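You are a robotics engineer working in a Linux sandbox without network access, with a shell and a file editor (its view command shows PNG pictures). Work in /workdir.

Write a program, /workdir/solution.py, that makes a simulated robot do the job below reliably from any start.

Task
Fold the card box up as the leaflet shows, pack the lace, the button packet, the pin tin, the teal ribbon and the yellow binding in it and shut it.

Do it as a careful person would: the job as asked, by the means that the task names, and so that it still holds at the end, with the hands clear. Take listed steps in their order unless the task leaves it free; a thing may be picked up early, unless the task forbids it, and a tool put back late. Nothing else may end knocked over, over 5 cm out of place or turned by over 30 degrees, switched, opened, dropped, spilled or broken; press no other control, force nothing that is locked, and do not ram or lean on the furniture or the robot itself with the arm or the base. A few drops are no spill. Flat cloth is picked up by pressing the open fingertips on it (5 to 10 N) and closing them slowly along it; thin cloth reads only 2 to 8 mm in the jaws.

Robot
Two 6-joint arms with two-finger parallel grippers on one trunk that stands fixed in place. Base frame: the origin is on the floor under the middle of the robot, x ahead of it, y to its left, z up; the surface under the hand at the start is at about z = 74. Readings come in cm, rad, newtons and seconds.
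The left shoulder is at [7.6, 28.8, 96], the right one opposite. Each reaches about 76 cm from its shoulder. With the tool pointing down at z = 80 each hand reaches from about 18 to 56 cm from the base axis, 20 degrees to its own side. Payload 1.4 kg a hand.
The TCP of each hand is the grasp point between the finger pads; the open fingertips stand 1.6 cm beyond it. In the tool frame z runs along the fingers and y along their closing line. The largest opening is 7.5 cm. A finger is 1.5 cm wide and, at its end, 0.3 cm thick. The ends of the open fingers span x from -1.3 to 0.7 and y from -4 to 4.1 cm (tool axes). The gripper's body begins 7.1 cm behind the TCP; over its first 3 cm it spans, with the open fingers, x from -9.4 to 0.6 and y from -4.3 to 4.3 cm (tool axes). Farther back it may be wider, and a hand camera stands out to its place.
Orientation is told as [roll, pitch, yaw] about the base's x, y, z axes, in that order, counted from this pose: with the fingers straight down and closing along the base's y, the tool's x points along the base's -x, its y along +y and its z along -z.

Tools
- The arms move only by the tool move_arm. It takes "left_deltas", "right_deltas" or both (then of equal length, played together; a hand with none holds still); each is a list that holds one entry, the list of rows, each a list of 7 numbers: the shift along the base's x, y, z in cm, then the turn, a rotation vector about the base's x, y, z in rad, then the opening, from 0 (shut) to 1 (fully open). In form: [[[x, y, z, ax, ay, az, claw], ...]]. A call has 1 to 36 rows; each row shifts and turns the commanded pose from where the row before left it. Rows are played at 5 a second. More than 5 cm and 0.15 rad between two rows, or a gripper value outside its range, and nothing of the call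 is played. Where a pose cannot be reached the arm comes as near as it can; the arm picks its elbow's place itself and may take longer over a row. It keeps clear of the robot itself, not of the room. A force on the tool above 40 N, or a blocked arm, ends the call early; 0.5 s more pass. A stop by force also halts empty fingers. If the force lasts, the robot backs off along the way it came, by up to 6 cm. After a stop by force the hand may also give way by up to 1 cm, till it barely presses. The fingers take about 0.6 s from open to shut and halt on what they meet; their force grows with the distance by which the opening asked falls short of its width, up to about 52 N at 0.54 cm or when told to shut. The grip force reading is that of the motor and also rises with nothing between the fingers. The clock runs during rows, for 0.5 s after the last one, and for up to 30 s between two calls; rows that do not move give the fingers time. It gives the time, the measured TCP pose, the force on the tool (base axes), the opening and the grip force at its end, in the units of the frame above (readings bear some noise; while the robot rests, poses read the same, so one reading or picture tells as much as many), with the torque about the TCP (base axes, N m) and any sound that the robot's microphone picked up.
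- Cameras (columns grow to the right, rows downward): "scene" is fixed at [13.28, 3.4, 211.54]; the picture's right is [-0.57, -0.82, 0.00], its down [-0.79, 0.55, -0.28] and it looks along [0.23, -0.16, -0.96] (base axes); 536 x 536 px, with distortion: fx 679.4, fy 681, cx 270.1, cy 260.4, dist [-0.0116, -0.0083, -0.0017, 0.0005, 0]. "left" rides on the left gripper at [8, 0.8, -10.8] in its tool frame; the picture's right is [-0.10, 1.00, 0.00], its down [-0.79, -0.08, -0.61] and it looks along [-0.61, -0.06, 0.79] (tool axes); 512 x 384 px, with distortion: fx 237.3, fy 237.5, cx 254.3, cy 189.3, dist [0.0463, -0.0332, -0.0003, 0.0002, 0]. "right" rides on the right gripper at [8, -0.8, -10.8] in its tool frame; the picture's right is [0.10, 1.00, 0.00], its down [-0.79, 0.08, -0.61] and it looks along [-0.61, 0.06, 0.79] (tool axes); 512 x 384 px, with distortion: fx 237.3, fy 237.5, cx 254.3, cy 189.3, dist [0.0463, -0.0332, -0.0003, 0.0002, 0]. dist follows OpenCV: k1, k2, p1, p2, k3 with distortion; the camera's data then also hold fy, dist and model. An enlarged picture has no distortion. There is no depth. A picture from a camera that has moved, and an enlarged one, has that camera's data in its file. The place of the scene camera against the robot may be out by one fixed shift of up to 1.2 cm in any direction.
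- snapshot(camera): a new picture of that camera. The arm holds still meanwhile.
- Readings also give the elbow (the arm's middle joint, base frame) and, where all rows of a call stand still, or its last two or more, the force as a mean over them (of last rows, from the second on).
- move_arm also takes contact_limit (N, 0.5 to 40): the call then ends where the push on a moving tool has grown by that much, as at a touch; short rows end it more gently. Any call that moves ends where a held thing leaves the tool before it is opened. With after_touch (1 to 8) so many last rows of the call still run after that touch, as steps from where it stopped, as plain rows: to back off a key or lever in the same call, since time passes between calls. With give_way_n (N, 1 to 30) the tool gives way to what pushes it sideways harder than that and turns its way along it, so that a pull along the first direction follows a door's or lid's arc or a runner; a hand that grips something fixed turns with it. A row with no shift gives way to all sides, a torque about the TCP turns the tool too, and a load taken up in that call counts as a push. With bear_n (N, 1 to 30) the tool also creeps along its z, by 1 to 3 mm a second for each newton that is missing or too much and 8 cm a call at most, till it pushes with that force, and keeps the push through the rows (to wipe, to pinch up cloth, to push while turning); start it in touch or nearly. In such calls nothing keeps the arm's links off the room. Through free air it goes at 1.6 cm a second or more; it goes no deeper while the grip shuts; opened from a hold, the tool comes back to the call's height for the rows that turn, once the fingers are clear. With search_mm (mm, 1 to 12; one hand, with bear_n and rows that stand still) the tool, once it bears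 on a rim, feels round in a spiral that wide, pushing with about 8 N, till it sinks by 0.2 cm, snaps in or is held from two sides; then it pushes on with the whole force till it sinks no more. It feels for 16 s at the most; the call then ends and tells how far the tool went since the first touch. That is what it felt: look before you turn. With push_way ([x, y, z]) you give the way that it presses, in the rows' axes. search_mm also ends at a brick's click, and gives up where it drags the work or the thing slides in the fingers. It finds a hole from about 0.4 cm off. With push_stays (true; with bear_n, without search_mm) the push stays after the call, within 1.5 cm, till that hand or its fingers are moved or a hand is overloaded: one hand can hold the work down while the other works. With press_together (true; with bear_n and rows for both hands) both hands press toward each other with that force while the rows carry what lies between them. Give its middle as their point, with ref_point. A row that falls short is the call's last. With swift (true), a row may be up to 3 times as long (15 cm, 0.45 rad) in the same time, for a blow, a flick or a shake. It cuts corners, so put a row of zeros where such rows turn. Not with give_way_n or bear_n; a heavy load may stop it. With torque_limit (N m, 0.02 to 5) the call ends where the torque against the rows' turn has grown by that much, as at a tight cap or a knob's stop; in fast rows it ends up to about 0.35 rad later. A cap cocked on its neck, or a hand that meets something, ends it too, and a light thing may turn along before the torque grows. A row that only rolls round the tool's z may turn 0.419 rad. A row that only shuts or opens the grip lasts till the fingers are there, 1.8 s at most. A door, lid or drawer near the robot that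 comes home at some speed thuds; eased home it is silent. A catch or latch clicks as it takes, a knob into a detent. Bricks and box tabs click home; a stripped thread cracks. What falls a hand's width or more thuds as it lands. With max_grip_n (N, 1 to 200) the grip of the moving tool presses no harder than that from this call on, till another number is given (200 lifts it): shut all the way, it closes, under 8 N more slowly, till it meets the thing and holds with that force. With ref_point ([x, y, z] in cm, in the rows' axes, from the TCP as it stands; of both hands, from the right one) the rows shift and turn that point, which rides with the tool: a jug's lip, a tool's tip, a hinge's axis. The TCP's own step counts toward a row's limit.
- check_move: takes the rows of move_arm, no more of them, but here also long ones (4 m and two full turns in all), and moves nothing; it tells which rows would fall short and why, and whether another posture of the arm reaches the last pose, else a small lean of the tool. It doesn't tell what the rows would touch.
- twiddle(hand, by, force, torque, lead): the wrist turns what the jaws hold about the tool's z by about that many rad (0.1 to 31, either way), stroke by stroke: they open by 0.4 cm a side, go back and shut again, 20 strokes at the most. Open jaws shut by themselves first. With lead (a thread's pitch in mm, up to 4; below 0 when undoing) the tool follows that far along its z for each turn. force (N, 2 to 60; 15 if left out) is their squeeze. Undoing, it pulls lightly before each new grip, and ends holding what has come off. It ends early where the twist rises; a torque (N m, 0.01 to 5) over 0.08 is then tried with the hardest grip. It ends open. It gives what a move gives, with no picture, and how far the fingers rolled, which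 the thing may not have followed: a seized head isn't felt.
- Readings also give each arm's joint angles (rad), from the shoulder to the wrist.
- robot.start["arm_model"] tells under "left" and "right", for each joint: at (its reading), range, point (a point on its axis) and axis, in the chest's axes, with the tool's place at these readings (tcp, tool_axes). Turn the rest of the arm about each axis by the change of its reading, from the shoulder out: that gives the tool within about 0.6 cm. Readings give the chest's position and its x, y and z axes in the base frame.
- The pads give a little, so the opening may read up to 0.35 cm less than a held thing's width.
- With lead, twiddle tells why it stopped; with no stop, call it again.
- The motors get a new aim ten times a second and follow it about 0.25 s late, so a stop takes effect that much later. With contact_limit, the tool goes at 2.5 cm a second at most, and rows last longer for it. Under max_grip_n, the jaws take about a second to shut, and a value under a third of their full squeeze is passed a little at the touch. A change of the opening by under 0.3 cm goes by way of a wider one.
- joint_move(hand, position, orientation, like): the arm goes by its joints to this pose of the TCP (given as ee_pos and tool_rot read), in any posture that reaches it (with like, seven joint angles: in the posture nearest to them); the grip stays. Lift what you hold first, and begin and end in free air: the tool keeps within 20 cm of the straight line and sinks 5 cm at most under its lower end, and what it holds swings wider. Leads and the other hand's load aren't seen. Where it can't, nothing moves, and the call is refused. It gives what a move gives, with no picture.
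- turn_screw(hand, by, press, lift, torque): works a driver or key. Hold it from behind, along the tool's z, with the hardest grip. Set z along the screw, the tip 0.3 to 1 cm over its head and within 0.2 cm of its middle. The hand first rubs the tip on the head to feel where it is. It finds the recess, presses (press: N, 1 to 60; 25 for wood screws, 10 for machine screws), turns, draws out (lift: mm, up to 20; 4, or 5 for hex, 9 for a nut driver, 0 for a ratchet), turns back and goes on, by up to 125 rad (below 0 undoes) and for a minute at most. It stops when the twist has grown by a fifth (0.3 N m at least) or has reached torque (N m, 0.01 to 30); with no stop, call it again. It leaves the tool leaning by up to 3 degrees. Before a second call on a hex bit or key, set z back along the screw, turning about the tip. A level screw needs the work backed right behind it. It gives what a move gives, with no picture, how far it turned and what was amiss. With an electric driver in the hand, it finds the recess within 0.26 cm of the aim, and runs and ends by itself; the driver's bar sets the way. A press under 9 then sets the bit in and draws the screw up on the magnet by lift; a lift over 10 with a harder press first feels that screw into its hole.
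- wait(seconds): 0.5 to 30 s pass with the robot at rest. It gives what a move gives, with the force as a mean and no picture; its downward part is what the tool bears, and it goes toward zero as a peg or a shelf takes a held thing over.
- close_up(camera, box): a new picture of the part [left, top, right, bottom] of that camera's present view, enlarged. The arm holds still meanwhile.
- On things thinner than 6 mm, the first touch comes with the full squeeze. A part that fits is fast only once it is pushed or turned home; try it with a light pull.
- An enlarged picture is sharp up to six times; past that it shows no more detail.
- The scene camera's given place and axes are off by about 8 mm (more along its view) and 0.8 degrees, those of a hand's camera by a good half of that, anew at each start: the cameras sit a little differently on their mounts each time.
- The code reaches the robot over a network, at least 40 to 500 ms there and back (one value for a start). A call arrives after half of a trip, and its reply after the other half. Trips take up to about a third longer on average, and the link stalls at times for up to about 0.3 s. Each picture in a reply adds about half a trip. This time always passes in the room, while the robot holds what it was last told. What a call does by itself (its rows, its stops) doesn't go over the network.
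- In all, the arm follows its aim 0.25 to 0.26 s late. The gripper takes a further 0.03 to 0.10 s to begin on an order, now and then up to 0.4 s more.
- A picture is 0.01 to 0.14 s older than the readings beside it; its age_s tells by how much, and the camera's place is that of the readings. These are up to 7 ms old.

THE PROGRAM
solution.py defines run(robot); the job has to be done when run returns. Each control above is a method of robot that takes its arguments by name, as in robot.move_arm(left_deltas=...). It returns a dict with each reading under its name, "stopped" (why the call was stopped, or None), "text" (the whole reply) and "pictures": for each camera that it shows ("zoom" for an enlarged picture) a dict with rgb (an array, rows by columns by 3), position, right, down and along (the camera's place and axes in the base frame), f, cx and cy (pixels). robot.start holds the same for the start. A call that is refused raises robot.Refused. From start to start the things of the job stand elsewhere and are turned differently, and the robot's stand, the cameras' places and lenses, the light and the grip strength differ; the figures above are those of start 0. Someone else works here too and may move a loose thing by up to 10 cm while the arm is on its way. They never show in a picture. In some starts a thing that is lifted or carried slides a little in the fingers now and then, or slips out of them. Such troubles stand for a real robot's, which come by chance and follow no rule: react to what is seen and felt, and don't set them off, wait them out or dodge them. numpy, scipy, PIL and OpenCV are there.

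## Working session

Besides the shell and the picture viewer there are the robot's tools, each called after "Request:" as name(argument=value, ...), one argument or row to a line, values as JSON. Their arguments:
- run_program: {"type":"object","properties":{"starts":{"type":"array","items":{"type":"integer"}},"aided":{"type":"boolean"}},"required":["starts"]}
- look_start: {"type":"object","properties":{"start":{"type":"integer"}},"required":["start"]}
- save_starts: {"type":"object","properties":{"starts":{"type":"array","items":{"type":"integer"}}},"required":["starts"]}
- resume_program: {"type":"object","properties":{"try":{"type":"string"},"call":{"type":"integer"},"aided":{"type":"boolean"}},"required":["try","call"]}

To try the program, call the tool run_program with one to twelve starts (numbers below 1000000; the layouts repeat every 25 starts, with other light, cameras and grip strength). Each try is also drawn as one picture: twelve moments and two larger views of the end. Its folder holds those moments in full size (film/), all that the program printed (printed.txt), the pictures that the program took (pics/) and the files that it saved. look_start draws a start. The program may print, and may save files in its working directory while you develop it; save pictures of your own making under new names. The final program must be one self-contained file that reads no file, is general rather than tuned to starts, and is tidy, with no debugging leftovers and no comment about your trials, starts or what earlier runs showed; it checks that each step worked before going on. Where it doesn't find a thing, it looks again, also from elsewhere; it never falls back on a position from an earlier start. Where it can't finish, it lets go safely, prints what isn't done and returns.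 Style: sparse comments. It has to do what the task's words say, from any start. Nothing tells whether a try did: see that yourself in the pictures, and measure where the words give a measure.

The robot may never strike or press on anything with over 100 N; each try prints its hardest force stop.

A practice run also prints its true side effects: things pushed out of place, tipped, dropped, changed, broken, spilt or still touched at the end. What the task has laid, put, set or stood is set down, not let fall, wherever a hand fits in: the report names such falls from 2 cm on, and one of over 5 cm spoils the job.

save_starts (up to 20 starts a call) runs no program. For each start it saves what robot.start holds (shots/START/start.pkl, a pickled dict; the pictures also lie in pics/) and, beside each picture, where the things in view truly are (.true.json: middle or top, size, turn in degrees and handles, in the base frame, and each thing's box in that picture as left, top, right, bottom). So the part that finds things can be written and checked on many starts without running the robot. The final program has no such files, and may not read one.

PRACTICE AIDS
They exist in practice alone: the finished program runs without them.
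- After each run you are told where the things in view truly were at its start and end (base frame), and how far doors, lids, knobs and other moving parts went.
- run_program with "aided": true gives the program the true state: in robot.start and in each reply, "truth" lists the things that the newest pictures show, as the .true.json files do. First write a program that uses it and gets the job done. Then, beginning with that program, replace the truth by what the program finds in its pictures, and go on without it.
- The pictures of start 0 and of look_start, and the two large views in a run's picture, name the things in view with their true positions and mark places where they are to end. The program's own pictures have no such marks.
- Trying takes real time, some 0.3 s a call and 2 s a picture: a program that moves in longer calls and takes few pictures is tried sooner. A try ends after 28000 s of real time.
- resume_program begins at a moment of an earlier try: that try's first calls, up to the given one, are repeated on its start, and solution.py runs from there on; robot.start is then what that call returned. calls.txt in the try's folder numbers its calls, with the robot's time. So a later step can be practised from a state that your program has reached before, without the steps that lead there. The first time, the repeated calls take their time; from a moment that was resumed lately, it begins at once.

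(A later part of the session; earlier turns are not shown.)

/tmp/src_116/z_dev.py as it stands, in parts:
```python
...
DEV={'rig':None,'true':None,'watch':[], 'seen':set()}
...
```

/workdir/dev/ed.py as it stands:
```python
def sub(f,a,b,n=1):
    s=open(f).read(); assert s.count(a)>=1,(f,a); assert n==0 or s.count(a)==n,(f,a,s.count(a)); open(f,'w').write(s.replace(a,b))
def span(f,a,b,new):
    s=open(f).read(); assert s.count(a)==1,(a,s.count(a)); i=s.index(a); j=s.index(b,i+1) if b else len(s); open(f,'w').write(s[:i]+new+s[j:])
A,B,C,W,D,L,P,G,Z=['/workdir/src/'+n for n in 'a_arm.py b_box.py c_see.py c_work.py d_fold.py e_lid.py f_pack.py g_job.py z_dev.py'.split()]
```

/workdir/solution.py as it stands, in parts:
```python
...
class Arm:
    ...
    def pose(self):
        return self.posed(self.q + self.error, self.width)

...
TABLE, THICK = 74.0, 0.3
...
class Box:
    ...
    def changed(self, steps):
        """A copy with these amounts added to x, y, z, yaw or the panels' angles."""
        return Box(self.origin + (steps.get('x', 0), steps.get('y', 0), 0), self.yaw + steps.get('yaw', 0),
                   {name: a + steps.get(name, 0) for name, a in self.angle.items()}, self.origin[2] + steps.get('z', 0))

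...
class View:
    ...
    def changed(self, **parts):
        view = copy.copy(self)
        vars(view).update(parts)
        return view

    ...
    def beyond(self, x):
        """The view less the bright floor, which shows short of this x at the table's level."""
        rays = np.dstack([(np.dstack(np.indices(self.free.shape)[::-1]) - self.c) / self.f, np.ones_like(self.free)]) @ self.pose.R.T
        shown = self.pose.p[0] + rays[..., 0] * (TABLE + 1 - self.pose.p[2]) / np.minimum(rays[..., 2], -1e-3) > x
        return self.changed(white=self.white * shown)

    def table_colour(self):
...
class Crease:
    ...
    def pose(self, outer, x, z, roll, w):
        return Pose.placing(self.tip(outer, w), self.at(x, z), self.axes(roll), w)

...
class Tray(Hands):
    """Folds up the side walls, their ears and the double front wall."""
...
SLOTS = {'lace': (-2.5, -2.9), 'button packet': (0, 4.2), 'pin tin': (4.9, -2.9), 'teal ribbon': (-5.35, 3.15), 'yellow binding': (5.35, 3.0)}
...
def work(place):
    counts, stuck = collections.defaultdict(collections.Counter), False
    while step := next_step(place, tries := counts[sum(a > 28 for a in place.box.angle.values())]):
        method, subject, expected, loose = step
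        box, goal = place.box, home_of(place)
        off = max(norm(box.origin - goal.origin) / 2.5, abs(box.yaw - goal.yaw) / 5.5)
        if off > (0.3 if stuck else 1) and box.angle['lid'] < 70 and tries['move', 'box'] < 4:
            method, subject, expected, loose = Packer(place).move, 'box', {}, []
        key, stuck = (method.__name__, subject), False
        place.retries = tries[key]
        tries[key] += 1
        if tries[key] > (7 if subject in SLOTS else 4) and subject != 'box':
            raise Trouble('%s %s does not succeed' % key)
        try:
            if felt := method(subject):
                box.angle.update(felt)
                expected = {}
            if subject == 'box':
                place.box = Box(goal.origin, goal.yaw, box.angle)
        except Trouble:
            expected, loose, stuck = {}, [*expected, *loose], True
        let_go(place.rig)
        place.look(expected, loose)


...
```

```bash
cd /workdir; python3 - <<'E'
import sys; sys.path.insert(0,'dev')
from ed import *
sub(C,'''        """The view less the bright floor, which shows short of this x at the table's level."""
''','''        """The view less what it shows too coarsely, and less the bright floor, which shows short of this x at the table's level."""
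''',1)
sub(C,'''        shown = self.pose.p[0] + rays[..., 0] * (TABLE + 1 - self.pose.p[2]) / np.minimum(rays[..., 2], -1e-3) > x
        return self.changed(white=self.white * shown)
''','''        rays *= (TABLE + 1 - self.pose.p[2]) / np.minimum(rays[..., 2:], -1e-3)
        fine = self.f[0] * (self.pose.p[2] - TABLE) > 2 * (rays ** 2).sum(2)  # two pixels to the cm
        return self.changed(free=self.free * fine, white=self.white * fine * (self.pose.p[0] + rays[..., 0] > x))
''',1)
sub(G,"(7 if subject in SLOTS else","(7 + len(place.empty[subject]) if subject in SLOTS else",1)
E
cat > dev/cfg_w.py <<'E'
DEV.update(truth=False,tries=4)
def _halt(self,name): raise ValueError('dev halt')
_halt.__name__='fold_ear'
Tray.fold_ear=_halt
E
cat dev/mk.sh; dev/mk.sh dev/cfg_w.py; tail -5 solution.py; python3 /tmp/t117.py; python3 -c "import solution"
```

```text
#!/bin/bash
cd /workdir; cat src/[a-y]_*.py src/z_dev.py "$@" > solution.py; python3 -m py_compile solution.py
Eyes.develop=develop2
DEV.update(truth=False,tries=4)
def _halt(self,name): raise ValueError('dev halt')
_halt.__name__='fold_ear'
Tray.fold_ear=_halt
['runs/116_start117/pics/000_left.png', 'runs/116_start117/pics/002_left.png', 'runs/116_start117/pics/008_left.png'] {'position': [21.88, 37.62, 107.88], 'right': [-0.2535, 0.9674, 0.0048], 'down': [0.5559, 0.1416, 0.8191], 'along': [0.7917, 0.2103, -0.5737], 'f': 237.3, 'cx': 254.3, 'cy': 189.3, 'fy': 237.5, 'dist': [0.0463, -0.0332, -0.0003, 0.0002, 0], 'model': 'radial', 'age_s': 0.138}
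[ -0.06  -0.12 108.34] [ -0.06  -0.13 115.36]
(array([37.5, 37.2, 74. ]), 14.0)
```

Request:
run_program(
  starts=[106,98,109,23,6,31,48,34,117,73],
  aided=true,
)

```text
start 106: the program ran to its end; ended at 479 s after 279 calls; force stops 0; side effects: none; picture: runs/117_start106/film.png
truly, at the start (base frame, cm): card box middle [49.2, -11.8, 74.1], turned 12.0 degrees; lace middle [51.3, 34.4, 74.9], turned -86.0 degrees; card box inside top [49.1, -11.7, 74.3], turned 12.0 degrees; button packet middle [71.0, 32.6, 74.9], turned -90.0 degrees; pin tin middle [39.0, -35.6, 74.9], turned 112.0 degrees; teal ribbon middle [61.4, -42.0, 74.9], turned 150.0 degrees; yellow binding middle [65.0, -32.3, 74.9], turned -24.0 degrees; card box left front ear middle [40.1, -24.7, 74.1], turned to -0.0 degrees (shut 90.0, open 0.0); card box left side middle [37.9, -14.2, 74.1], turned to 0.0 degrees (shut 90.0, open 0.0); card box front wall middle [51.4, -22.2, 74.1], turned to -0.0 degrees (shut 90.0, open 0.0); card box left back ear middle [35.7, -3.9, 74.1], turned to 0.0 degrees (shut 90.0, open 0.0); card box wall top middle [51.9, -24.9, 74.1], turned to -0.0 degrees (shut 90.0, open 0.0); card box inner wall middle [52.5, -27.5, 74.1], turned to 0.0 degrees (shut 90.0, open 0.0); card box back wall middle [47.0, -1.5, 74.1], turned to -0.0 degrees (shut 90.0, open 0.0); card box lid flap middle [42.9, 17.7, 74.1], turned to 0.0 degrees (shut 90.0, open 0.0); card box left lid wing middle [34.5, 6.5, 74.1], turned to 0.0 degrees (shut 90.0, open 0.0)
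truly, at the end (base frame, cm): card box middle [38.9, -8.8, 74.2], turned -1.0 degrees; lace middle [51.3, 34.4, 74.9], turned -86.0 degrees; card box inside top [38.9, -8.6, 74.3], turned -1.0 degrees; button packet middle [71.0, 32.6, 74.9], turned -90.0 degrees; teal ribbon middle [61.4, -42.0, 74.9], turned 150.0 degrees; yellow binding middle [65.0, -32.3, 74.9], turned -24.0 degrees; card box lid flap middle [39.5, 21.4, 74.2], turned to 0.2 degrees (shut 90.0, open 0.0); card box inner wall middle [38.5, -24.8, 74.2], turned to -0.0 degrees (shut 90.0, open 0.0); card box wall top middle [38.5, -22.1, 74.2], turned to -0.0 degrees (shut 90.0, open 0.0); card box front wall middle [38.6, -19.4, 74.2], turned to 0.1 degrees (shut 90.0, open 0.0); card box left front ear middle [28.6, -19.3, 76.4], turned to -9.7 degrees (shut 90.0, open 0.0); card box right front ear middle [48.6, -19.7, 76.5], turned to -11.2 degrees (shut 90.0, open 0.0); card box lid middle [39.3, 11.8, 74.1], turned to 0.1 degrees (shut 90.0, open 0.0); card box left lid wing middle [28.8, 12.4, 74.2], turned to 0.1 degrees (shut 90.0, open 0.0); card box right lid wing middle [49.9, 11.9, 74.2], turned to 1.3 degrees (shut 90.0, open 0.0); card box left side middle [29.3, -8.6, 76.5], turned to 80.3 degrees (shut 90.0, open 0.0)
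truly, parts that move: card box left front ear turns from 90 (shut) to 0 (open) degrees: -0 at the start, -26 to 0.1 on the way, -9.7 at the end; card box left side turns from 90 (shut) to 0 (open) degrees: 0 at the start, -1.1 to 146.2 on the way, 80.3 at the end; card box front wall turns from 90 (shut) to 0 (open) degrees: -0 at the start, -0 to 0.5 on the way, 0.1 at the end; card box left back ear turns from 90 (shut) to 0 (open) degrees: 0 at the start, -9.7 to 0 on the way, -9.7 at the end; card box wall top turns from 90 (shut) to 0 (open) degrees: -0 at the start, -0 to -0 on the way, -0 at the end; card box inner wall turns from 90 (shut) to 0 (open) degrees: 0 at the start, 0 to 0 on the way, -0 at the end; card box back wall turns from 90 (shut) to 0 (open) degrees: -0 at the start, -0.1 to 9.2 on the way, -0.1 at the end; card box lid flap turns from 90 (shut) to 0 (open) degrees: 0 at the start, 0 to 0.3 on the way, 0.2 at the end
Not done: fold up the box, pack the lace, pack the button packet, pack the pin tin, pack the teal ribbon, pack the yellow binding, shut the lid (dev halt)

start 98: the program ran to its end; ended at 638 s after 340 calls; force stops 0; side effects: none; picture: runs/117_start98/film.png
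truly, at the start (base frame, cm): card box middle [44.6, -18.8, 74.1], turned -16.0 degrees; lace middle [54.6, 22.9, 74.9], turned 94.0 degrees; card box inside top [44.6, -18.6, 74.3], turned -16.0 degrees; button packet middle [31.0, 7.5, 74.9], turned -7.0 degrees; pin tin middle [29.3, -43.6, 74.9], turned 85.0 degrees; teal ribbon middle [43.4, -42.1, 74.9], turned -106.0 degrees; yellow binding middle [38.5, -51.0, 74.9], turned 145.0 degrees; card box inner wall middle [40.1, -34.2, 74.1], turned to 0.0 degrees (shut 90.0, open 0.0); card box wall top middle [40.9, -31.6, 74.1], turned to -0.0 degrees (shut 90.0, open 0.0); card box front wall middle [41.7, -29.0, 74.1], turned to -0.0 degrees (shut 90.0, open 0.0); card box left back ear middle [36.4, -5.5, 74.1], turned to 0.0 degrees (shut 90.0, open 0.0); card box left front ear middle [30.5, -25.9, 74.1], turned to -0.0 degrees (shut 90.0, open 0.0); card box left lid wing middle [40.3, 4.3, 74.1], turned to 0.0 degrees (shut 90.0, open 0.0); card box left side middle [33.5, -15.6, 74.1], turned to 0.0 degrees (shut 90.0, open 0.0); card box right front ear middle [52.7, -32.3, 74.1], turned to -0.0 degrees (shut 90.0, open 0.0); card box back wall middle [47.5, -8.6, 74.1], turned to -0.0 degrees (shut 90.0, open 0.0)
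truly, at the end (base frame, cm): card box middle [40.6, -8.1, 74.1], turned 1.0 degrees; lace middle [54.4, 36.2, 74.9], turned -173.0 degrees; card box inside top [40.6, -7.9, 74.3], turned 1.0 degrees; pin tin middle [29.3, -43.6, 74.9], turned 85.0 degrees; teal ribbon middle [43.4, -42.1, 74.9], turned -106.0 degrees; card box inner wall middle [40.9, -24.1, 74.2], turned to -0.0 degrees (shut 90.0, open 0.0); card box wall top middle [40.9, -21.4, 74.2], turned to -0.0 degrees (shut 90.0, open 0.0); card box left front ear middle [30.6, -18.9, 76.5], turned to -16.5 degrees (shut 90.0, open 0.0); card box front wall middle [40.8, -18.7, 74.2], turned to 0.2 degrees (shut 90.0, open 0.0); card box right front ear middle [50.8, -18.6, 76.5], turned to -12.2 degrees (shut 90.0, open 0.0); card box lid flap middle [39.9, 22.1, 74.2], turned to 0.2 degrees (shut 90.0, open 0.0); card box lid middle [40.1, 12.5, 74.2], turned to -0.1 degrees (shut 90.0, open 0.0); card box left lid wing middle [29.6, 12.6, 74.2], turned to 1.4 degrees (shut 90.0, open 0.0); card box left side middle [31.2, -8.3, 76.6], turned to 84.2 degrees (shut 90.0, open 0.0); card box left back ear middle [30.2, 2.1, 76.5], turned to -16.5 degrees (shut 90.0, open 0.0); card box right side middle [50.0, -7.9, 76.6], turned to 84.2 degrees (shut 90.0, open 0.0)
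truly, parts that move: card box inner wall turns from 90 (shut) to 0 (open) degrees: 0 at the start, 0 to 0 on the way, -0 at the end; card box wall top turns from 90 (shut) to 0 (open) degrees: -0 at the start, -0 to -0 on the way, -0 at the end; card box front wall turns from 90 (shut) to 0 (open) degrees: -0 at the start, -0 to 0.4 on the way, 0.2 at the end; card box left back ear turns from 90 (shut) to 0 (open) degrees: 0 at the start, -16.5 to 0.8 on the way, -16.5 at the end; card box left front ear turns from 90 (shut) to 0 (open) degrees: -0 at the start, -34.6 to 0.1 on the way, -16.5 at the end; card box left lid wing turns from 90 (shut) to 0 (open) degrees: 0 at the start, 0 to 1.4 on the way, 1.4 at the end; card box left side turns from 90 (shut) to 0 (open) degrees: 0 at the start, 0 to 148.7 on the way, 84.2 at the end; card box right front ear turns from 90 (shut) to 0 (open) degrees: -0 at the start, -28.3 to -0 on the way, -12.2 at the end
Not done: fold up the box, pack the lace, pack the button packet, pack the pin tin, pack the teal ribbon, pack the yellow binding, shut the lid (dev halt)

start 109: the program ran to its end; ended at 651 s after 334 calls; force stops 0; side effects: none; picture: runs/117_start109/film.png
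truly, at the start (base frame, cm): card box middle [45.8, -10.4, 74.1], turned -22.0 degrees; lace middle [43.8, 27.6, 74.9], turned 79.0 degrees; card box inside top [45.8, -10.3, 74.3], turned -22.0 degrees; button packet middle [56.3, 34.0, 74.9], turned -146.0 degrees; pin tin middle [53.2, -45.4, 74.9], turned 106.0 degrees; teal ribbon middle [40.0, -42.0, 74.9], turned -115.0 degrees; yellow binding middle [70.1, -27.9, 74.9], turned -177.0 degrees; card box left front ear middle [31.0, -15.9, 74.1], turned to -0.0 degrees (shut 90.0, open 0.0); card box inner wall middle [39.7, -25.2, 74.1], turned to 0.0 degrees (shut 90.0, open 0.0); card box wall top middle [40.7, -22.7, 74.1], turned to -0.0 degrees (shut 90.0, open 0.0); card box front wall middle [41.7, -20.2, 74.1], turned to -0.0 degrees (shut 90.0, open 0.0); card box left side middle [35.1, -6.0, 74.1], turned to 0.0 degrees (shut 90.0, open 0.0); card box right front ear middle [52.4, -24.8, 74.1], turned to -0.0 degrees (shut 90.0, open 0.0); card box right side middle [56.5, -14.8, 74.1], turned to 0.0 degrees (shut 90.0, open 0.0); card box left back ear middle [39.1, 3.7, 74.1], turned to 0.0 degrees (shut 90.0, open 0.0); card box back wall middle [49.8, -0.7, 74.1], turned to -0.0 degrees (shut 90.0, open 0.0)
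truly, at the end (base frame, cm): card box middle [40.1, -9.6, 74.1], turned -7.0 degrees; lace middle [44.4, 34.5, 74.9], turned 7.0 degrees; card box inside top [40.1, -9.4, 74.3], turned -7.0 degrees; button packet middle [56.3, 34.0, 74.9], turned -146.0 degrees; pin tin middle [53.2, -45.4, 74.9], turned 106.0 degrees; teal ribbon middle [40.0, -42.0, 74.9], turned -115.0 degrees; yellow binding middle [70.1, -27.9, 74.9], turned -177.0 degrees; card box left lid wing middle [32.0, 12.4, 74.2], turned to 0.2 degrees (shut 90.0, open 0.0); card box lid flap middle [43.6, 20.5, 74.2], turned to 0.2 degrees (shut 90.0, open 0.0); card box left front ear middle [29.2, -19.1, 76.5], turned to -3.7 degrees (shut 90.0, open 0.0); card box lid middle [42.5, 10.9, 74.2], turned to -0.0 degrees (shut 90.0, open 0.0); card box left back ear middle [31.7, 2.0, 76.5], turned to -3.7 degrees (shut 90.0, open 0.0); card box back wall middle [41.3, 0.9, 74.2], turned to 0.0 degrees (shut 90.0, open 0.0); card box left side middle [30.6, -8.5, 76.5], turned to 81.3 degrees (shut 90.0, open 0.0); card box right lid wing middle [53.0, 10.0, 74.2], turned to 1.3 degrees (shut 90.0, open 0.0); card box inner wall middle [38.3, -25.5, 74.2], turned to -0.0 degrees (shut 90.0, open 0.0)
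truly, parts that move: card box left front ear turns from 90 (shut) to 0 (open) degrees: -0 at the start, -17.7 to 0.2 on the way, -3.7 at the end; card box inner wall turns from 90 (shut) to 0 (open) degrees: 0 at the start, 0 to 0 on the way, -0 at the end; card box wall top turns from 90 (shut) to 0 (open) degrees: -0 at the start, -0 to -0 on the way, -0 at the end; card box front wall turns from 90 (shut) to 0 (open) degrees: -0 at the start, -0 to 0.4 on the way, 0.1 at the end; card box left side turns from 90 (shut) to 0 (open) degrees: 0 at the start, 0 to 142.1 on the way, 81.3 at the end; card box right front ear turns from 90 (shut) to 0 (open) degrees: -0 at the start, -39 to 0.3 on the way, -27.4 at the end; card box right side turns from 90 (shut) to 0 (open) degrees: 0 at the start, 0 to 150.1 on the way, 87.2 at the end; card box left back ear turns from 90 (shut) to 0 (open) degrees: 0 at the start, -17.6 to 0 on the way, -3.7 at the end
Not done: fold up the box, pack the lace, pack the button packet, pack the pin tin, pack the teal ribbon, pack the yellow binding, shut the lid (dev halt)

start 23: the program ran to its end; ended at 714 s after 418 calls; force stops 0; side effects: none; picture: runs/117_start23/film.png
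truly, at the start (base frame, cm): card box middle [44.6, -18.8, 74.1], turned -16.0 degrees; lace middle [54.6, 22.9, 74.9], turned 94.0 degrees; card box inside top [44.6, -18.6, 74.3], turned -16.0 degrees; button packet middle [31.0, 7.5, 74.9], turned -7.0 degrees; pin tin middle [29.3, -43.6, 74.9], turned 85.0 degrees; teal ribbon middle [43.4, -42.1, 74.9], turned -106.0 degrees; yellow binding middle [38.5, -51.0, 74.9], turned 145.0 degrees; card box inner wall middle [40.1, -34.2, 74.1], turned to 0.0 degrees (shut 90.0, open 0.0); card box wall top middle [40.9, -31.6, 74.1], turned to -0.0 degrees (shut 90.0, open 0.0); card box left back ear middle [36.4, -5.5, 74.1], turned to 0.0 degrees (shut 90.0, open 0.0); card box front wall middle [41.7, -29.0, 74.1], turned to -0.0 degrees (shut 90.0, open 0.0); card box left front ear middle [30.5, -25.9, 74.1], turned to -0.0 degrees (shut 90.0, open 0.0); card box left lid wing middle [40.3, 4.3, 74.1], turned to 0.0 degrees (shut 90.0, open 0.0); card box left side middle [33.5, -15.6, 74.1], turned to 0.0 degrees (shut 90.0, open 0.0); card box right front ear middle [52.7, -32.3, 74.1], turned to -0.0 degrees (shut 90.0, open 0.0); card box back wall middle [47.5, -8.6, 74.1], turned to -0.0 degrees (shut 90.0, open 0.0)
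truly, at the end (base frame, cm): card box middle [40.4, -8.3, 74.1], turned 3.0 degrees; lace middle [54.7, 36.0, 74.9], turned -173.0 degrees; card box inside top [40.4, -8.1, 74.3], turned 3.0 degrees; button packet middle [36.9, 36.0, 74.9], turned 102.0 degrees; pin tin middle [29.3, -43.6, 74.9], turned 85.0 degrees; teal ribbon middle [43.4, -42.1, 74.9], turned -106.0 degrees; yellow binding middle [38.5, -51.0, 74.9], turned 145.0 degrees; card box left front ear middle [31.2, -19.6, 76.5], turned to -0.6 degrees (shut 90.0, open 0.0); card box inner wall middle [41.3, -24.2, 74.2], turned to -0.0 degrees (shut 90.0, open 0.0); card box wall top middle [41.2, -21.6, 74.2], turned to -0.0 degrees (shut 90.0, open 0.0); card box front wall middle [41.0, -18.8, 74.2], turned to 0.4 degrees (shut 90.0, open 0.0); card box right front ear middle [50.9, -18.4, 76.5], turned to -9.5 degrees (shut 90.0, open 0.0); card box left side middle [30.6, -8.8, 76.5], turned to 74.4 degrees (shut 90.0, open 0.0); card box left lid wing middle [28.6, 12.0, 74.2], turned to 1.3 degrees (shut 90.0, open 0.0); card box lid middle [39.1, 12.3, 74.2], turned to -0.0 degrees (shut 90.0, open 0.0); card box left back ear middle [29.9, 1.7, 76.4], turned to -0.6 degrees (shut 90.0, open 0.0)
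truly, parts that move: card box inner wall turns from 90 (shut) to 0 (open) degrees: 0 at the start, 0 to 0 on the way, -0 at the end; card box wall top turns from 90 (shut) to 0 (open) degrees: -0 at the start, -0 to -0 on the way, -0 at the end; card box left back ear turns from 90 (shut) to 0 (open) degrees: 0 at the start, -6.5 to 0.4 on the way, -0.6 at the end; card box front wall turns from 90 (shut) to 0 (open) degrees: -0 at the start, -0 to 1.6 on the way, 0.4 at the end; card box left front ear turns from 90 (shut) to 0 (open) degrees: -0 at the start, -6.5 to 0.1 on the way, -0.6 at the end; card box left lid wing turns from 90 (shut) to 0 (open) degrees: 0 at the start, 0 to 1.4 on the way, 1.3 at the end; card box left side turns from 90 (shut) to 0 (open) degrees: 0 at the start, 0 to 137.8 on the way, 74.4 at the end; card box right front ear turns from 90 (shut) to 0 (open) degrees: -0 at the start, -24.2 to 0.1 on the way, -9.5 at the end
Not done: fold up the box, pack the lace, pack the button packet, pack the pin tin, pack the teal ribbon, pack the yellow binding, shut the lid (dev halt)

start 6: the program ran to its end; ended at 504 s after 229 calls; force stops 0; side effects: none; picture: runs/117_start6/film.png
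truly, at the start (base frame, cm): card box middle [49.2, -11.8, 74.1], turned 12.0 degrees; lace middle [51.3, 34.4, 74.9], turned -86.0 degrees; card box inside top [49.1, -11.7, 74.3], turned 12.0 degrees; button packet middle [71.0, 32.6, 74.9], turned -90.0 degrees; pin tin middle [39.0, -35.6, 74.9], turned 112.0 degrees; teal ribbon middle [61.4, -42.0, 74.9], turned 150.0 degrees; yellow binding middle [65.0, -32.3, 74.9], turned -24.0 degrees; card box left side middle [37.9, -14.2, 74.1], turned to 0.0 degrees (shut 90.0, open 0.0); card box left back ear middle [35.7, -3.9, 74.1], turned to 0.0 degrees (shut 90.0, open 0.0); card box left front ear middle [40.1, -24.7, 74.1], turned to -0.0 degrees (shut 90.0, open 0.0); card box left lid wing middle [34.5, 6.5, 74.1], turned to 0.0 degrees (shut 90.0, open 0.0); card box back wall middle [47.0, -1.5, 74.1], turned to -0.0 degrees (shut 90.0, open 0.0); card box front wall middle [51.4, -22.2, 74.1], turned to -0.0 degrees (shut 90.0, open 0.0); card box wall top middle [51.9, -24.9, 74.1], turned to -0.0 degrees (shut 90.0, open 0.0); card box inner wall middle [52.5, -27.5, 74.1], turned to 0.0 degrees (shut 90.0, open 0.0); card box lid flap middle [42.9, 17.7, 74.1], turned to 0.0 degrees (shut 90.0, open 0.0)
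truly, at the end (base frame, cm): card box middle [41.2, -8.2, 74.1], turned 4.0 degrees; lace middle [51.3, 34.4, 74.9], turned -86.0 degrees; card box inside top [41.1, -8.1, 74.3], turned 4.0 degrees; button packet middle [71.0, 32.6, 74.9], turned -90.0 degrees; pin tin middle [43.9, -39.3, 74.9], turned 108.0 degrees; teal ribbon middle [61.4, -42.0, 74.9], turned 150.0 degrees; yellow binding middle [65.0, -32.3, 74.9], turned -24.0 degrees; card box left front ear middle [32.3, -19.6, 76.5], turned to -2.4 degrees (shut 90.0, open 0.0); card box wall top middle [42.1, -21.5, 74.2], turned to -0.0 degrees (shut 90.0, open 0.0); card box inner wall middle [42.3, -24.2, 74.2], turned to -0.0 degrees (shut 90.0, open 0.0); card box front wall middle [41.9, -18.8, 74.2], turned to 0.2 degrees (shut 90.0, open 0.0); card box left side middle [31.6, -8.9, 76.5], turned to 80.0 degrees (shut 90.0, open 0.0); card box right front ear middle [51.9, -18.2, 76.5], turned to -12.8 degrees (shut 90.0, open 0.0); card box left lid wing middle [29.1, 11.9, 74.2], turned to 0.2 degrees (shut 90.0, open 0.0); card box left back ear middle [30.8, 1.6, 76.5], turned to -2.4 degrees (shut 90.0, open 0.0); card box right side middle [50.5, -7.6, 76.6], turned to 85.4 degrees (shut 90.0, open 0.0)
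truly, parts that move: card box left side turns from 90 (shut) to 0 (open) degrees: 0 at the start, -0.2 to 142 on the way, 80 at the end; card box left back ear turns from 90 (shut) to 0 (open) degrees: 0 at the start, -2.4 to 0 on the way, -2.4 at the end; card box left front ear turns from 90 (shut) to 0 (open) degrees: -0 at the start, -15 to -0 on the way, -2.4 at the end; card box left lid wing turns from 90 (shut) to 0 (open) degrees: 0 at the start, 0 to 0.2 on the way, 0.2 at the end; card box back wall turns from 90 (shut) to 0 (open) degrees: -0 at the start, -0 to 9.2 on the way, 0 at the end; card box front wall turns from 90 (shut) to 0 (open) degrees: -0 at the start, -0 to 0.4 on the way, 0.2 at the end; card box wall top turns from 90 (shut) to 0 (open) degrees: -0 at the start, -0 to -0 on the way, -0 at the end; card box inner wall turns from 90 (shut) to 0 (open) degrees: 0 at the start, 0 to 0 on the way, -0 at the end
Not done: fold up the box, pack the lace, pack the button packet, pack the pin tin, pack the teal ribbon, pack the yellow binding, shut the lid (dev halt)

start 31: the program ran to its end; ended at 415 s after 207 calls; force stops 0; side effects: none; picture: runs/117_start31/film.png
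truly, at the start (base frame, cm): card box middle [49.2, -11.8, 74.1], turned 12.0 degrees; lace middle [51.3, 34.4, 74.9], turned -86.0 degrees; card box inside top [49.1, -11.7, 74.3], turned 12.0 degrees; button packet middle [71.0, 32.6, 74.9], turned -90.0 degrees; pin tin middle [39.0, -35.6, 74.9], turned 112.0 degrees; teal ribbon middle [61.4, -42.0, 74.9], turned 150.0 degrees; yellow binding middle [65.0, -32.3, 74.9], turned -24.0 degrees; card box left front ear middle [40.1, -24.7, 74.1], turned to -0.0 degrees (shut 90.0, open 0.0); card box left side middle [37.9, -14.2, 74.1], turned to 0.0 degrees (shut 90.0, open 0.0); card box front wall middle [51.4, -22.2, 74.1], turned to -0.0 degrees (shut 90.0, open 0.0); card box wall top middle [51.9, -24.9, 74.1], turned to -0.0 degrees (shut 90.0, open 0.0); card box inner wall middle [52.5, -27.5, 74.1], turned to 0.0 degrees (shut 90.0, open 0.0); card box left back ear middle [35.7, -3.9, 74.1], turned to 0.0 degrees (shut 90.0, open 0.0); card box back wall middle [47.0, -1.5, 74.1], turned to -0.0 degrees (shut 90.0, open 0.0); card box right front ear middle [62.7, -19.9, 74.1], turned to -0.0 degrees (shut 90.0, open 0.0); card box right side middle [60.5, -9.4, 74.1], turned to 0.0 degrees (shut 90.0, open 0.0)
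truly, at the end (base frame, cm): card box middle [39.1, -8.4, 74.2], turned -1.0 degrees; lace middle [51.3, 34.4, 74.9], turned -86.0 degrees; card box inside top [39.1, -8.2, 74.3], turned -1.0 degrees; button packet middle [71.0, 32.6, 74.9], turned -90.0 degrees; pin tin middle [39.0, -35.6, 74.9], turned 112.0 degrees; teal ribbon middle [61.4, -42.0, 74.9], turned 150.0 degrees; yellow binding middle [65.0, -32.3, 74.9], turned -24.0 degrees; card box inner wall middle [38.8, -24.4, 74.2], turned to -0.0 degrees (shut 90.0, open 0.0); card box wall top middle [38.9, -21.7, 74.2], turned to -0.0 degrees (shut 90.0, open 0.0); card box left front ear middle [29.1, -18.9, 76.5], turned to -3.3 degrees (shut 90.0, open 0.0); card box front wall middle [38.9, -18.9, 74.2], turned to 0.1 degrees (shut 90.0, open 0.0); card box right front ear middle [49.2, -19.1, 76.5], turned to -18.4 degrees (shut 90.0, open 0.0); card box lid flap middle [39.6, 21.9, 74.2], turned to 0.2 degrees (shut 90.0, open 0.0); card box lid middle [39.4, 12.3, 74.1], turned to 0.0 degrees (shut 90.0, open 0.0); card box left lid wing middle [28.9, 12.7, 74.2], turned to 0.2 degrees (shut 90.0, open 0.0); card box right lid wing middle [50.0, 12.4, 74.2], turned to 1.3 degrees (shut 90.0, open 0.0)
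truly, parts that move: card box left front ear turns from 90 (shut) to 0 (open) degrees: -0 at the start, -16.9 to -0 on the way, -3.3 at the end; card box left side turns from 90 (shut) to 0 (open) degrees: 0 at the start, -0.3 to 142.6 on the way, 78.6 at the end; card box front wall turns from 90 (shut) to 0 (open) degrees: -0 at the start, -0 to 1.8 on the way, 0.1 at the end; card box wall top turns from 90 (shut) to 0 (open) degrees: -0 at the start, -0 to -0 on the way, -0 at the end; card box inner wall turns from 90 (shut) to 0 (open) degrees: 0 at the start, 0 to 0 on the way, -0 at the end; card box left back ear turns from 90 (shut) to 0 (open) degrees: 0 at the start, -16.9 to 0 on the way, -4.2 at the end; card box back wall turns from 90 (shut) to 0 (open) degrees: -0 at the start, -0 to 8.8 on the way, -0 at the end; card box right front ear turns from 90 (shut) to 0 (open) degrees: -0 at the start, -33.3 to 0.1 on the way, -18.4 at the end
Not done: fold up the box, pack the lace, pack the button packet, pack the pin tin, pack the teal ribbon, pack the yellow binding, shut the lid (dev halt)

start 48: the program ran to its end; ended at 703 s after 336 calls; force stops 0; side effects: none; picture: runs/117_start48/film.png
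truly, at the start (base frame, cm): card box middle [44.6, -18.8, 74.1], turned -16.0 degrees; lace middle [54.6, 22.9, 74.9], turned 94.0 degrees; card box inside top [44.6, -18.6, 74.3], turned -16.0 degrees; button packet middle [31.0, 7.5, 74.9], turned -7.0 degrees; pin tin middle [29.4, -43.6, 74.9], turned 85.0 degrees; teal ribbon middle [43.4, -42.1, 74.9], turned -106.0 degrees; yellow binding middle [38.6, -51.0, 74.9], turned 145.0 degrees; card box left back ear middle [36.4, -5.5, 74.1], turned to 0.0 degrees (shut 90.0, open 0.0); card box left lid wing middle [40.3, 4.3, 74.1], turned to 0.0 degrees (shut 90.0, open 0.0); card box left side middle [33.5, -15.6, 74.1], turned to 0.0 degrees (shut 90.0, open 0.0); card box back wall middle [47.5, -8.6, 74.1], turned to -0.0 degrees (shut 90.0, open 0.0); card box lid middle [50.3, 1.0, 74.1], turned to 0.0 degrees (shut 90.0, open 0.0); card box left front ear middle [30.5, -25.9, 74.1], turned to -0.0 degrees (shut 90.0, open 0.0); card box lid flap middle [53.0, 10.3, 74.1], turned to 0.0 degrees (shut 90.0, open 0.0); card box front wall middle [41.7, -28.9, 74.1], turned to -0.0 degrees (shut 90.0, open 0.0); card box inner wall middle [40.2, -34.2, 74.1], turned to 0.0 degrees (shut 90.0, open 0.0)
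truly, at the end (base frame, cm): card box middle [40.4, -8.3, 74.1], turned 0.0 degrees; lace middle [54.4, 36.0, 74.9], turned -172.0 degrees; card box inside top [40.4, -8.2, 74.3], turned 0.0 degrees; button packet middle [36.4, 35.9, 74.9], turned 101.0 degrees; pin tin middle [29.4, -43.6, 74.9], turned 85.0 degrees; teal ribbon middle [43.4, -42.1, 74.9], turned -106.0 degrees; yellow binding middle [38.6, -51.0, 74.9], turned 145.0 degrees; card box left front ear middle [29.5, -18.6, 76.5], turned to -33.6 degrees (shut 90.0, open 0.0); card box left lid wing middle [29.8, 12.6, 74.2], turned to 1.3 degrees (shut 90.0, open 0.0); card box left side middle [31.1, -8.3, 76.6], turned to 87.8 degrees (shut 90.0, open 0.0); card box left back ear middle [29.6, 1.7, 76.5], turned to -33.6 degrees (shut 90.0, open 0.0); card box lid middle [40.3, 12.3, 74.2], turned to -0.0 degrees (shut 90.0, open 0.0); card box lid flap middle [40.3, 21.9, 74.2], turned to 0.2 degrees (shut 90.0, open 0.0); card box back wall middle [40.3, 2.3, 74.2], turned to 0.0 degrees (shut 90.0, open 0.0); card box right lid wing middle [50.8, 12.6, 74.2], turned to 1.2 degrees (shut 90.0, open 0.0); card box right back ear middle [50.3, 2.1, 76.5], turned to -14.5 degrees (shut 90.0, open 0.0)
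truly, parts that move: card box left back ear turns from 90 (shut) to 0 (open) degrees: 0 at the start, -45 to 0.7 on the way, -33.6 at the end; card box left lid wing turns from 90 (shut) to 0 (open) degrees: 0 at the start, 0 to 1.4 on the way, 1.3 at the end; card box left side turns from 90 (shut) to 0 (open) degrees: 0 at the start, 0 to 151.8 on the way, 87.8 at the end; card box back wall turns from 90 (shut) to 0 (open) degrees: -0 at the start, -0 to 9.2 on the way, 0 at the end; card box lid turns from 90 (shut) to 0 (open) degrees: 0 at the start, -0.1 to 0 on the way, -0 at the end; card box left front ear turns from 90 (shut) to 0 (open) degrees: -0 at the start, -45 to -0 on the way, -33.6 at the end; card box lid flap turns from 90 (shut) to 0 (open) degrees: 0 at the start, 0 to 0.3 on the way, 0.2 at the end; card box front wall turns from 90 (shut) to 0 (open) degrees: -0 at the start, -0 to 0.6 on the way, 0.2 at the end
Not done: fold up the box, pack the lace, pack the button packet, pack the pin tin, pack the teal ribbon, pack the yellow binding, shut the lid (dev halt)

start 34: the program ran to its end; ended at 624 s after 351 calls; force stops 0; side effects: none; picture: runs/117_start34/film.png
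truly, at the start (base frame, cm): card box middle [45.8, -10.4, 74.1], turned -22.0 degrees; lace middle [43.8, 27.6, 74.9], turned 79.0 degrees; card box inside top [45.8, -10.3, 74.3], turned -22.0 degrees; button packet middle [56.3, 34.0, 74.9], turned -146.0 degrees; pin tin middle [53.2, -45.4, 74.9], turned 106.0 degrees; teal ribbon middle [40.0, -42.0, 74.9], turned -115.0 degrees; yellow binding middle [70.1, -27.9, 74.9], turned -177.0 degrees; card box left back ear middle [39.1, 3.7, 74.1], turned to 0.0 degrees (shut 90.0, open 0.0); card box left side middle [35.1, -6.0, 74.1], turned to 0.0 degrees (shut 90.0, open 0.0); card box left lid wing middle [44.0, 12.9, 74.1], turned to 0.0 degrees (shut 90.0, open 0.0); card box left front ear middle [31.0, -15.9, 74.1], turned to -0.0 degrees (shut 90.0, open 0.0); card box inner wall middle [39.7, -25.2, 74.1], turned to 0.0 degrees (shut 90.0, open 0.0); card box wall top middle [40.7, -22.7, 74.1], turned to -0.0 degrees (shut 90.0, open 0.0); card box front wall middle [41.7, -20.2, 74.1], turned to -0.0 degrees (shut 90.0, open 0.0); card box back wall middle [49.8, -0.7, 74.1], turned to -0.0 degrees (shut 90.0, open 0.0); card box lid middle [53.7, 8.6, 74.1], turned to 0.0 degrees (shut 90.0, open 0.0)
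truly, at the end (base frame, cm): card box middle [41.4, -9.3, 74.1], turned -5.0 degrees; lace middle [44.7, 34.5, 74.9], turned 5.0 degrees; card box inside top [41.4, -9.1, 74.3], turned -5.0 degrees; button packet middle [56.3, 34.0, 74.9], turned -146.0 degrees; pin tin middle [53.2, -45.4, 74.9], turned 106.0 degrees; teal ribbon middle [40.0, -42.0, 74.9], turned -115.0 degrees; yellow binding middle [70.1, -27.9, 74.9], turned -177.0 degrees; card box inner wall middle [40.1, -25.2, 74.2], turned to -0.0 degrees (shut 90.0, open 0.0); card box left front ear middle [30.3, -19.0, 76.5], turned to -19.7 degrees (shut 90.0, open 0.0); card box left lid wing middle [32.6, 12.5, 74.2], turned to 0.2 degrees (shut 90.0, open 0.0); card box wall top middle [40.3, -22.5, 74.2], turned to -0.0 degrees (shut 90.0, open 0.0); card box left back ear middle [32.0, 1.9, 76.5], turned to -19.7 degrees (shut 90.0, open 0.0); card box lid middle [43.0, 11.3, 74.2], turned to -0.0 degrees (shut 90.0, open 0.0); card box front wall middle [40.6, -19.8, 74.2], turned to 0.1 degrees (shut 90.0, open 0.0); card box lid flap middle [43.8, 20.9, 74.2], turned to 0.2 degrees (shut 90.0, open 0.0); card box back wall middle [42.2, 1.3, 74.2], turned to 0.0 degrees (shut 90.0, open 0.0)
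truly, parts that move: card box left back ear turns from 90 (shut) to 0 (open) degrees: 0 at the start, -36.9 to 0 on the way, -19.7 at the end; card box left side turns from 90 (shut) to 0 (open) degrees: 0 at the start, 0 to 149.3 on the way, 85.2 at the end; card box left lid wing turns from 90 (shut) to 0 (open) degrees: 0 at the start, 0 to 0.3 on the way, 0.2 at the end; card box left front ear turns from 90 (shut) to 0 (open) degrees: -0 at the start, -36.9 to -0 on the way, -19.7 at the end; card box inner wall turns from 90 (shut) to 0 (open) degrees: 0 at the start, 0 to 0 on the way, -0 at the end; card box wall top turns from 90 (shut) to 0 (open) degrees: -0 at the start, -0 to -0 on the way, -0 at the end; card box front wall turns from 90 (shut) to 0 (open) degrees: -0 at the start, -0 to 0.4 on the way, 0.1 at the end; card box back wall turns from 90 (shut) to 0 (open) degrees: -0 at the start, -0 to 9.1 on the way, 0 at the end
Not done: fold up the box, pack the lace, pack the button packet, pack the pin tin, pack the teal ribbon, pack the yellow binding, shut the lid (dev halt)

start 117: the program ran to its end; ended at 632 s after 353 calls; force stops 0; side effects: none; picture: runs/117_start117/film.png
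truly, at the start (base frame, cm): card box middle [33.5, -6.4, 74.1], turned 29.0 degrees; lace middle [33.7, 31.6, 74.9], turned 45.0 degrees; card box inside top [33.4, -6.2, 74.3], turned 29.0 degrees; button packet middle [23.2, 41.3, 74.9], turned 172.0 degrees; pin tin middle [34.5, -43.2, 74.9], turned 170.0 degrees; teal ribbon middle [50.7, -29.8, 74.9], turned 164.0 degrees; yellow binding middle [28.6, -35.2, 74.9], turned 50.0 degrees; card box lid middle [23.6, 11.7, 74.1], turned to -0.0 degrees (shut 90.0, open 0.0); card box back wall middle [28.4, 2.9, 74.1], turned to -0.0 degrees (shut 90.0, open 0.0); card box right lid wing middle [32.7, 17.1, 74.1], turned to 0.0 degrees (shut 90.0, open 0.0); card box left lid wing middle [14.2, 6.9, 74.1], turned to 0.0 degrees (shut 90.0, open 0.0); card box left front ear middle [28.5, -21.3, 74.1], turned to -0.0 degrees (shut 90.0, open 0.0); card box right back ear middle [38.5, 8.4, 74.1], turned to 0.0 degrees (shut 90.0, open 0.0); card box left back ear middle [18.3, -2.7, 74.1], turned to 0.0 degrees (shut 90.0, open 0.0); card box lid flap middle [19.0, 20.2, 74.1], turned to 0.0 degrees (shut 90.0, open 0.0); card box inner wall middle [41.1, -20.4, 74.1], turned to -0.0 degrees (shut 90.0, open 0.0)
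truly, at the end (base frame, cm): card box middle [41.8, -7.6, 74.1], turned 0.0 degrees; lace middle [36.6, 36.3, 74.9], turned 12.0 degrees; card box inside top [41.8, -7.5, 74.3], turned 0.0 degrees; button packet middle [23.2, 41.3, 74.9], turned 172.0 degrees; pin tin middle [34.5, -43.2, 74.9], turned 170.0 degrees; teal ribbon middle [55.2, -35.3, 74.9], turned 158.0 degrees; yellow binding middle [28.6, -35.2, 74.9], turned 50.0 degrees; card box left front ear middle [30.8, -17.8, 76.5], turned to -34.0 degrees (shut 90.0, open 0.0); card box inner wall middle [41.6, -23.6, 74.2], turned to -0.0 degrees (shut 90.0, open 0.0); card box wall top middle [41.7, -20.9, 74.2], turned to -0.0 degrees (shut 90.0, open 0.0); card box left lid wing middle [31.4, 13.4, 74.2], turned to 1.4 degrees (shut 90.0, open 0.0); card box front wall middle [41.7, -18.2, 74.2], turned to 0.4 degrees (shut 90.0, open 0.0); card box lid flap middle [42.0, 22.6, 74.2], turned to 0.3 degrees (shut 90.0, open 0.0); card box left side middle [32.5, -7.5, 76.6], turned to 87.8 degrees (shut 90.0, open 0.0); card box lid middle [41.9, 13.0, 74.2], turned to -0.0 degrees (shut 90.0, open 0.0); card box left back ear middle [31.1, 2.5, 76.5], turned to -34.1 degrees (shut 90.0, open 0.0)
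truly, parts that move: card box lid turns from 90 (shut) to 0 (open) degrees: -0 at the start, -0.1 to -0 on the way, -0 at the end; card box back wall turns from 90 (shut) to 0 (open) degrees: -0 at the start, -0 to 8.8 on the way, 0 at the end; card box right lid wing turns from 90 (shut) to 0 (open) degrees: 0 at the start, 0 to 1.4 on the way, 1.4 at the end; card box left lid wing turns from 90 (shut) to 0 (open) degrees: 0 at the start, 0 to 1.4 on the way, 1.4 at the end; card box left front ear turns from 90 (shut) to 0 (open) degrees: -0 at the start, -54.4 to 0.1 on the way, -34 at the end; card box right back ear turns from 90 (shut) to 0 (open) degrees: 0 at the start, -36.9 to 0.2 on the way, -18.2 at the end; card box left back ear turns from 90 (shut) to 0 (open) degrees: 0 at the start, -54.4 to 0.4 on the way, -34.1 at the end; card box lid flap turns from 90 (shut) to 0 (open) degrees: 0 at the start, 0 to 0.3 on the way, 0.3 at the end
Not done: fold up the box, pack the lace, pack the button packet, pack the pin tin, pack the teal ribbon, pack the yellow binding, shut the lid (dev halt)

start 73: the program ran to its end; ended at 523 s after 311 calls; force stops 0; side effects: none; picture: runs/117_start73/film.png
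truly, at the start (base frame, cm): card box middle [44.6, -18.8, 74.1], turned -16.0 degrees; lace middle [54.6, 22.9, 74.9], turned 94.0 degrees; card box inside top [44.6, -18.6, 74.3], turned -16.0 degrees; button packet middle [31.0, 7.5, 74.9], turned -7.0 degrees; pin tin middle [29.4, -43.6, 74.9], turned 85.0 degrees; teal ribbon middle [43.4, -42.1, 74.9], turned -106.0 degrees; yellow binding middle [38.6, -51.0, 74.9], turned 145.0 degrees; card box left back ear middle [36.4, -5.5, 74.1], turned to 0.0 degrees (shut 90.0, open 0.0); card box left side middle [33.5, -15.6, 74.1], turned to 0.0 degrees (shut 90.0, open 0.0); card box left lid wing middle [40.3, 4.3, 74.1], turned to 0.0 degrees (shut 90.0, open 0.0); card box back wall middle [47.5, -8.6, 74.1], turned to -0.0 degrees (shut 90.0, open 0.0); card box lid middle [50.3, 1.0, 74.1], turned to 0.0 degrees (shut 90.0, open 0.0); card box left front ear middle [30.5, -25.9, 74.1], turned to -0.0 degrees (shut 90.0, open 0.0); card box lid flap middle [53.0, 10.3, 74.1], turned to 0.0 degrees (shut 90.0, open 0.0); card box front wall middle [41.7, -28.9, 74.1], turned to -0.0 degrees (shut 90.0, open 0.0); card box wall top middle [40.9, -31.6, 74.1], turned to -0.0 degrees (shut 90.0, open 0.0)
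truly, at the end (base frame, cm): card box middle [40.7, -8.0, 74.1], turned 1.0 degrees; lace middle [54.6, 36.0, 74.9], turned -173.0 degrees; card box inside top [40.7, -7.8, 74.3], turned 1.0 degrees; button packet middle [36.8, 36.0, 74.9], turned 101.0 degrees; pin tin middle [29.4, -43.6, 74.9], turned 85.0 degrees; teal ribbon middle [43.4, -42.1, 74.9], turned -106.0 degrees; yellow binding middle [38.6, -51.0, 74.9], turned 145.0 degrees; card box left front ear middle [30.5, -18.7, 76.4], turned to -19.4 degrees (shut 90.0, open 0.0); card box left side middle [31.3, -8.1, 76.6], turned to 84.4 degrees (shut 90.0, open 0.0); card box left back ear middle [30.1, 2.2, 76.4], turned to -20.6 degrees (shut 90.0, open 0.0); card box left lid wing middle [29.7, 12.8, 74.2], turned to 1.4 degrees (shut 90.0, open 0.0); card box lid middle [40.3, 12.7, 74.2], turned to -0.0 degrees (shut 90.0, open 0.0); card box lid flap middle [40.1, 22.3, 74.2], turned to 0.3 degrees (shut 90.0, open 0.0); card box front wall middle [40.8, -18.5, 74.2], turned to 0.3 degrees (shut 90.0, open 0.0); card box wall top middle [40.9, -21.3, 74.2], turned to -0.0 degrees (shut 90.0, open 0.0); card box back wall middle [40.5, 2.6, 74.2], turned to 0.0 degrees (shut 90.0, open 0.0)
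truly, parts that move: card box left back ear turns from 90 (shut) to 0 (open) degrees: 0 at the start, -20.6 to 0.6 on the way, -20.6 at the end; card box left side turns from 90 (shut) to 0 (open) degrees: 0 at the start, 0 to 151.7 on the way, 84.4 at the end; card box left lid wing turns from 90 (shut) to 0 (open) degrees: 0 at the start, 0 to 1.4 on the way, 1.4 at the end; card box back wall turns from 90 (shut) to 0 (open) degrees: -0 at the start, -0 to 9.4 on the way, 0 at the end; card box lid turns from 90 (shut) to 0 (open) degrees: 0 at the start, -0.1 to 0 on the way, -0 at the end; card box left front ear turns from 90 (shut) to 0 (open) degrees: -0 at the start, -44.4 to -0 on the way, -19.4 at the end; card box lid flap turns from 90 (shut) to 0 (open) degrees: 0 at the start, 0 to 0.3 on the way, 0.3 at the end; card box front wall turns from 90 (shut) to 0 (open) degrees: -0 at the start, -0 to 0.5 on the way, 0.3 at the end
Not done: fold up the box, pack the lace, pack the button packet, pack the pin tin, pack the teal ribbon, pack the yellow binding, shut the lid (dev halt)
```

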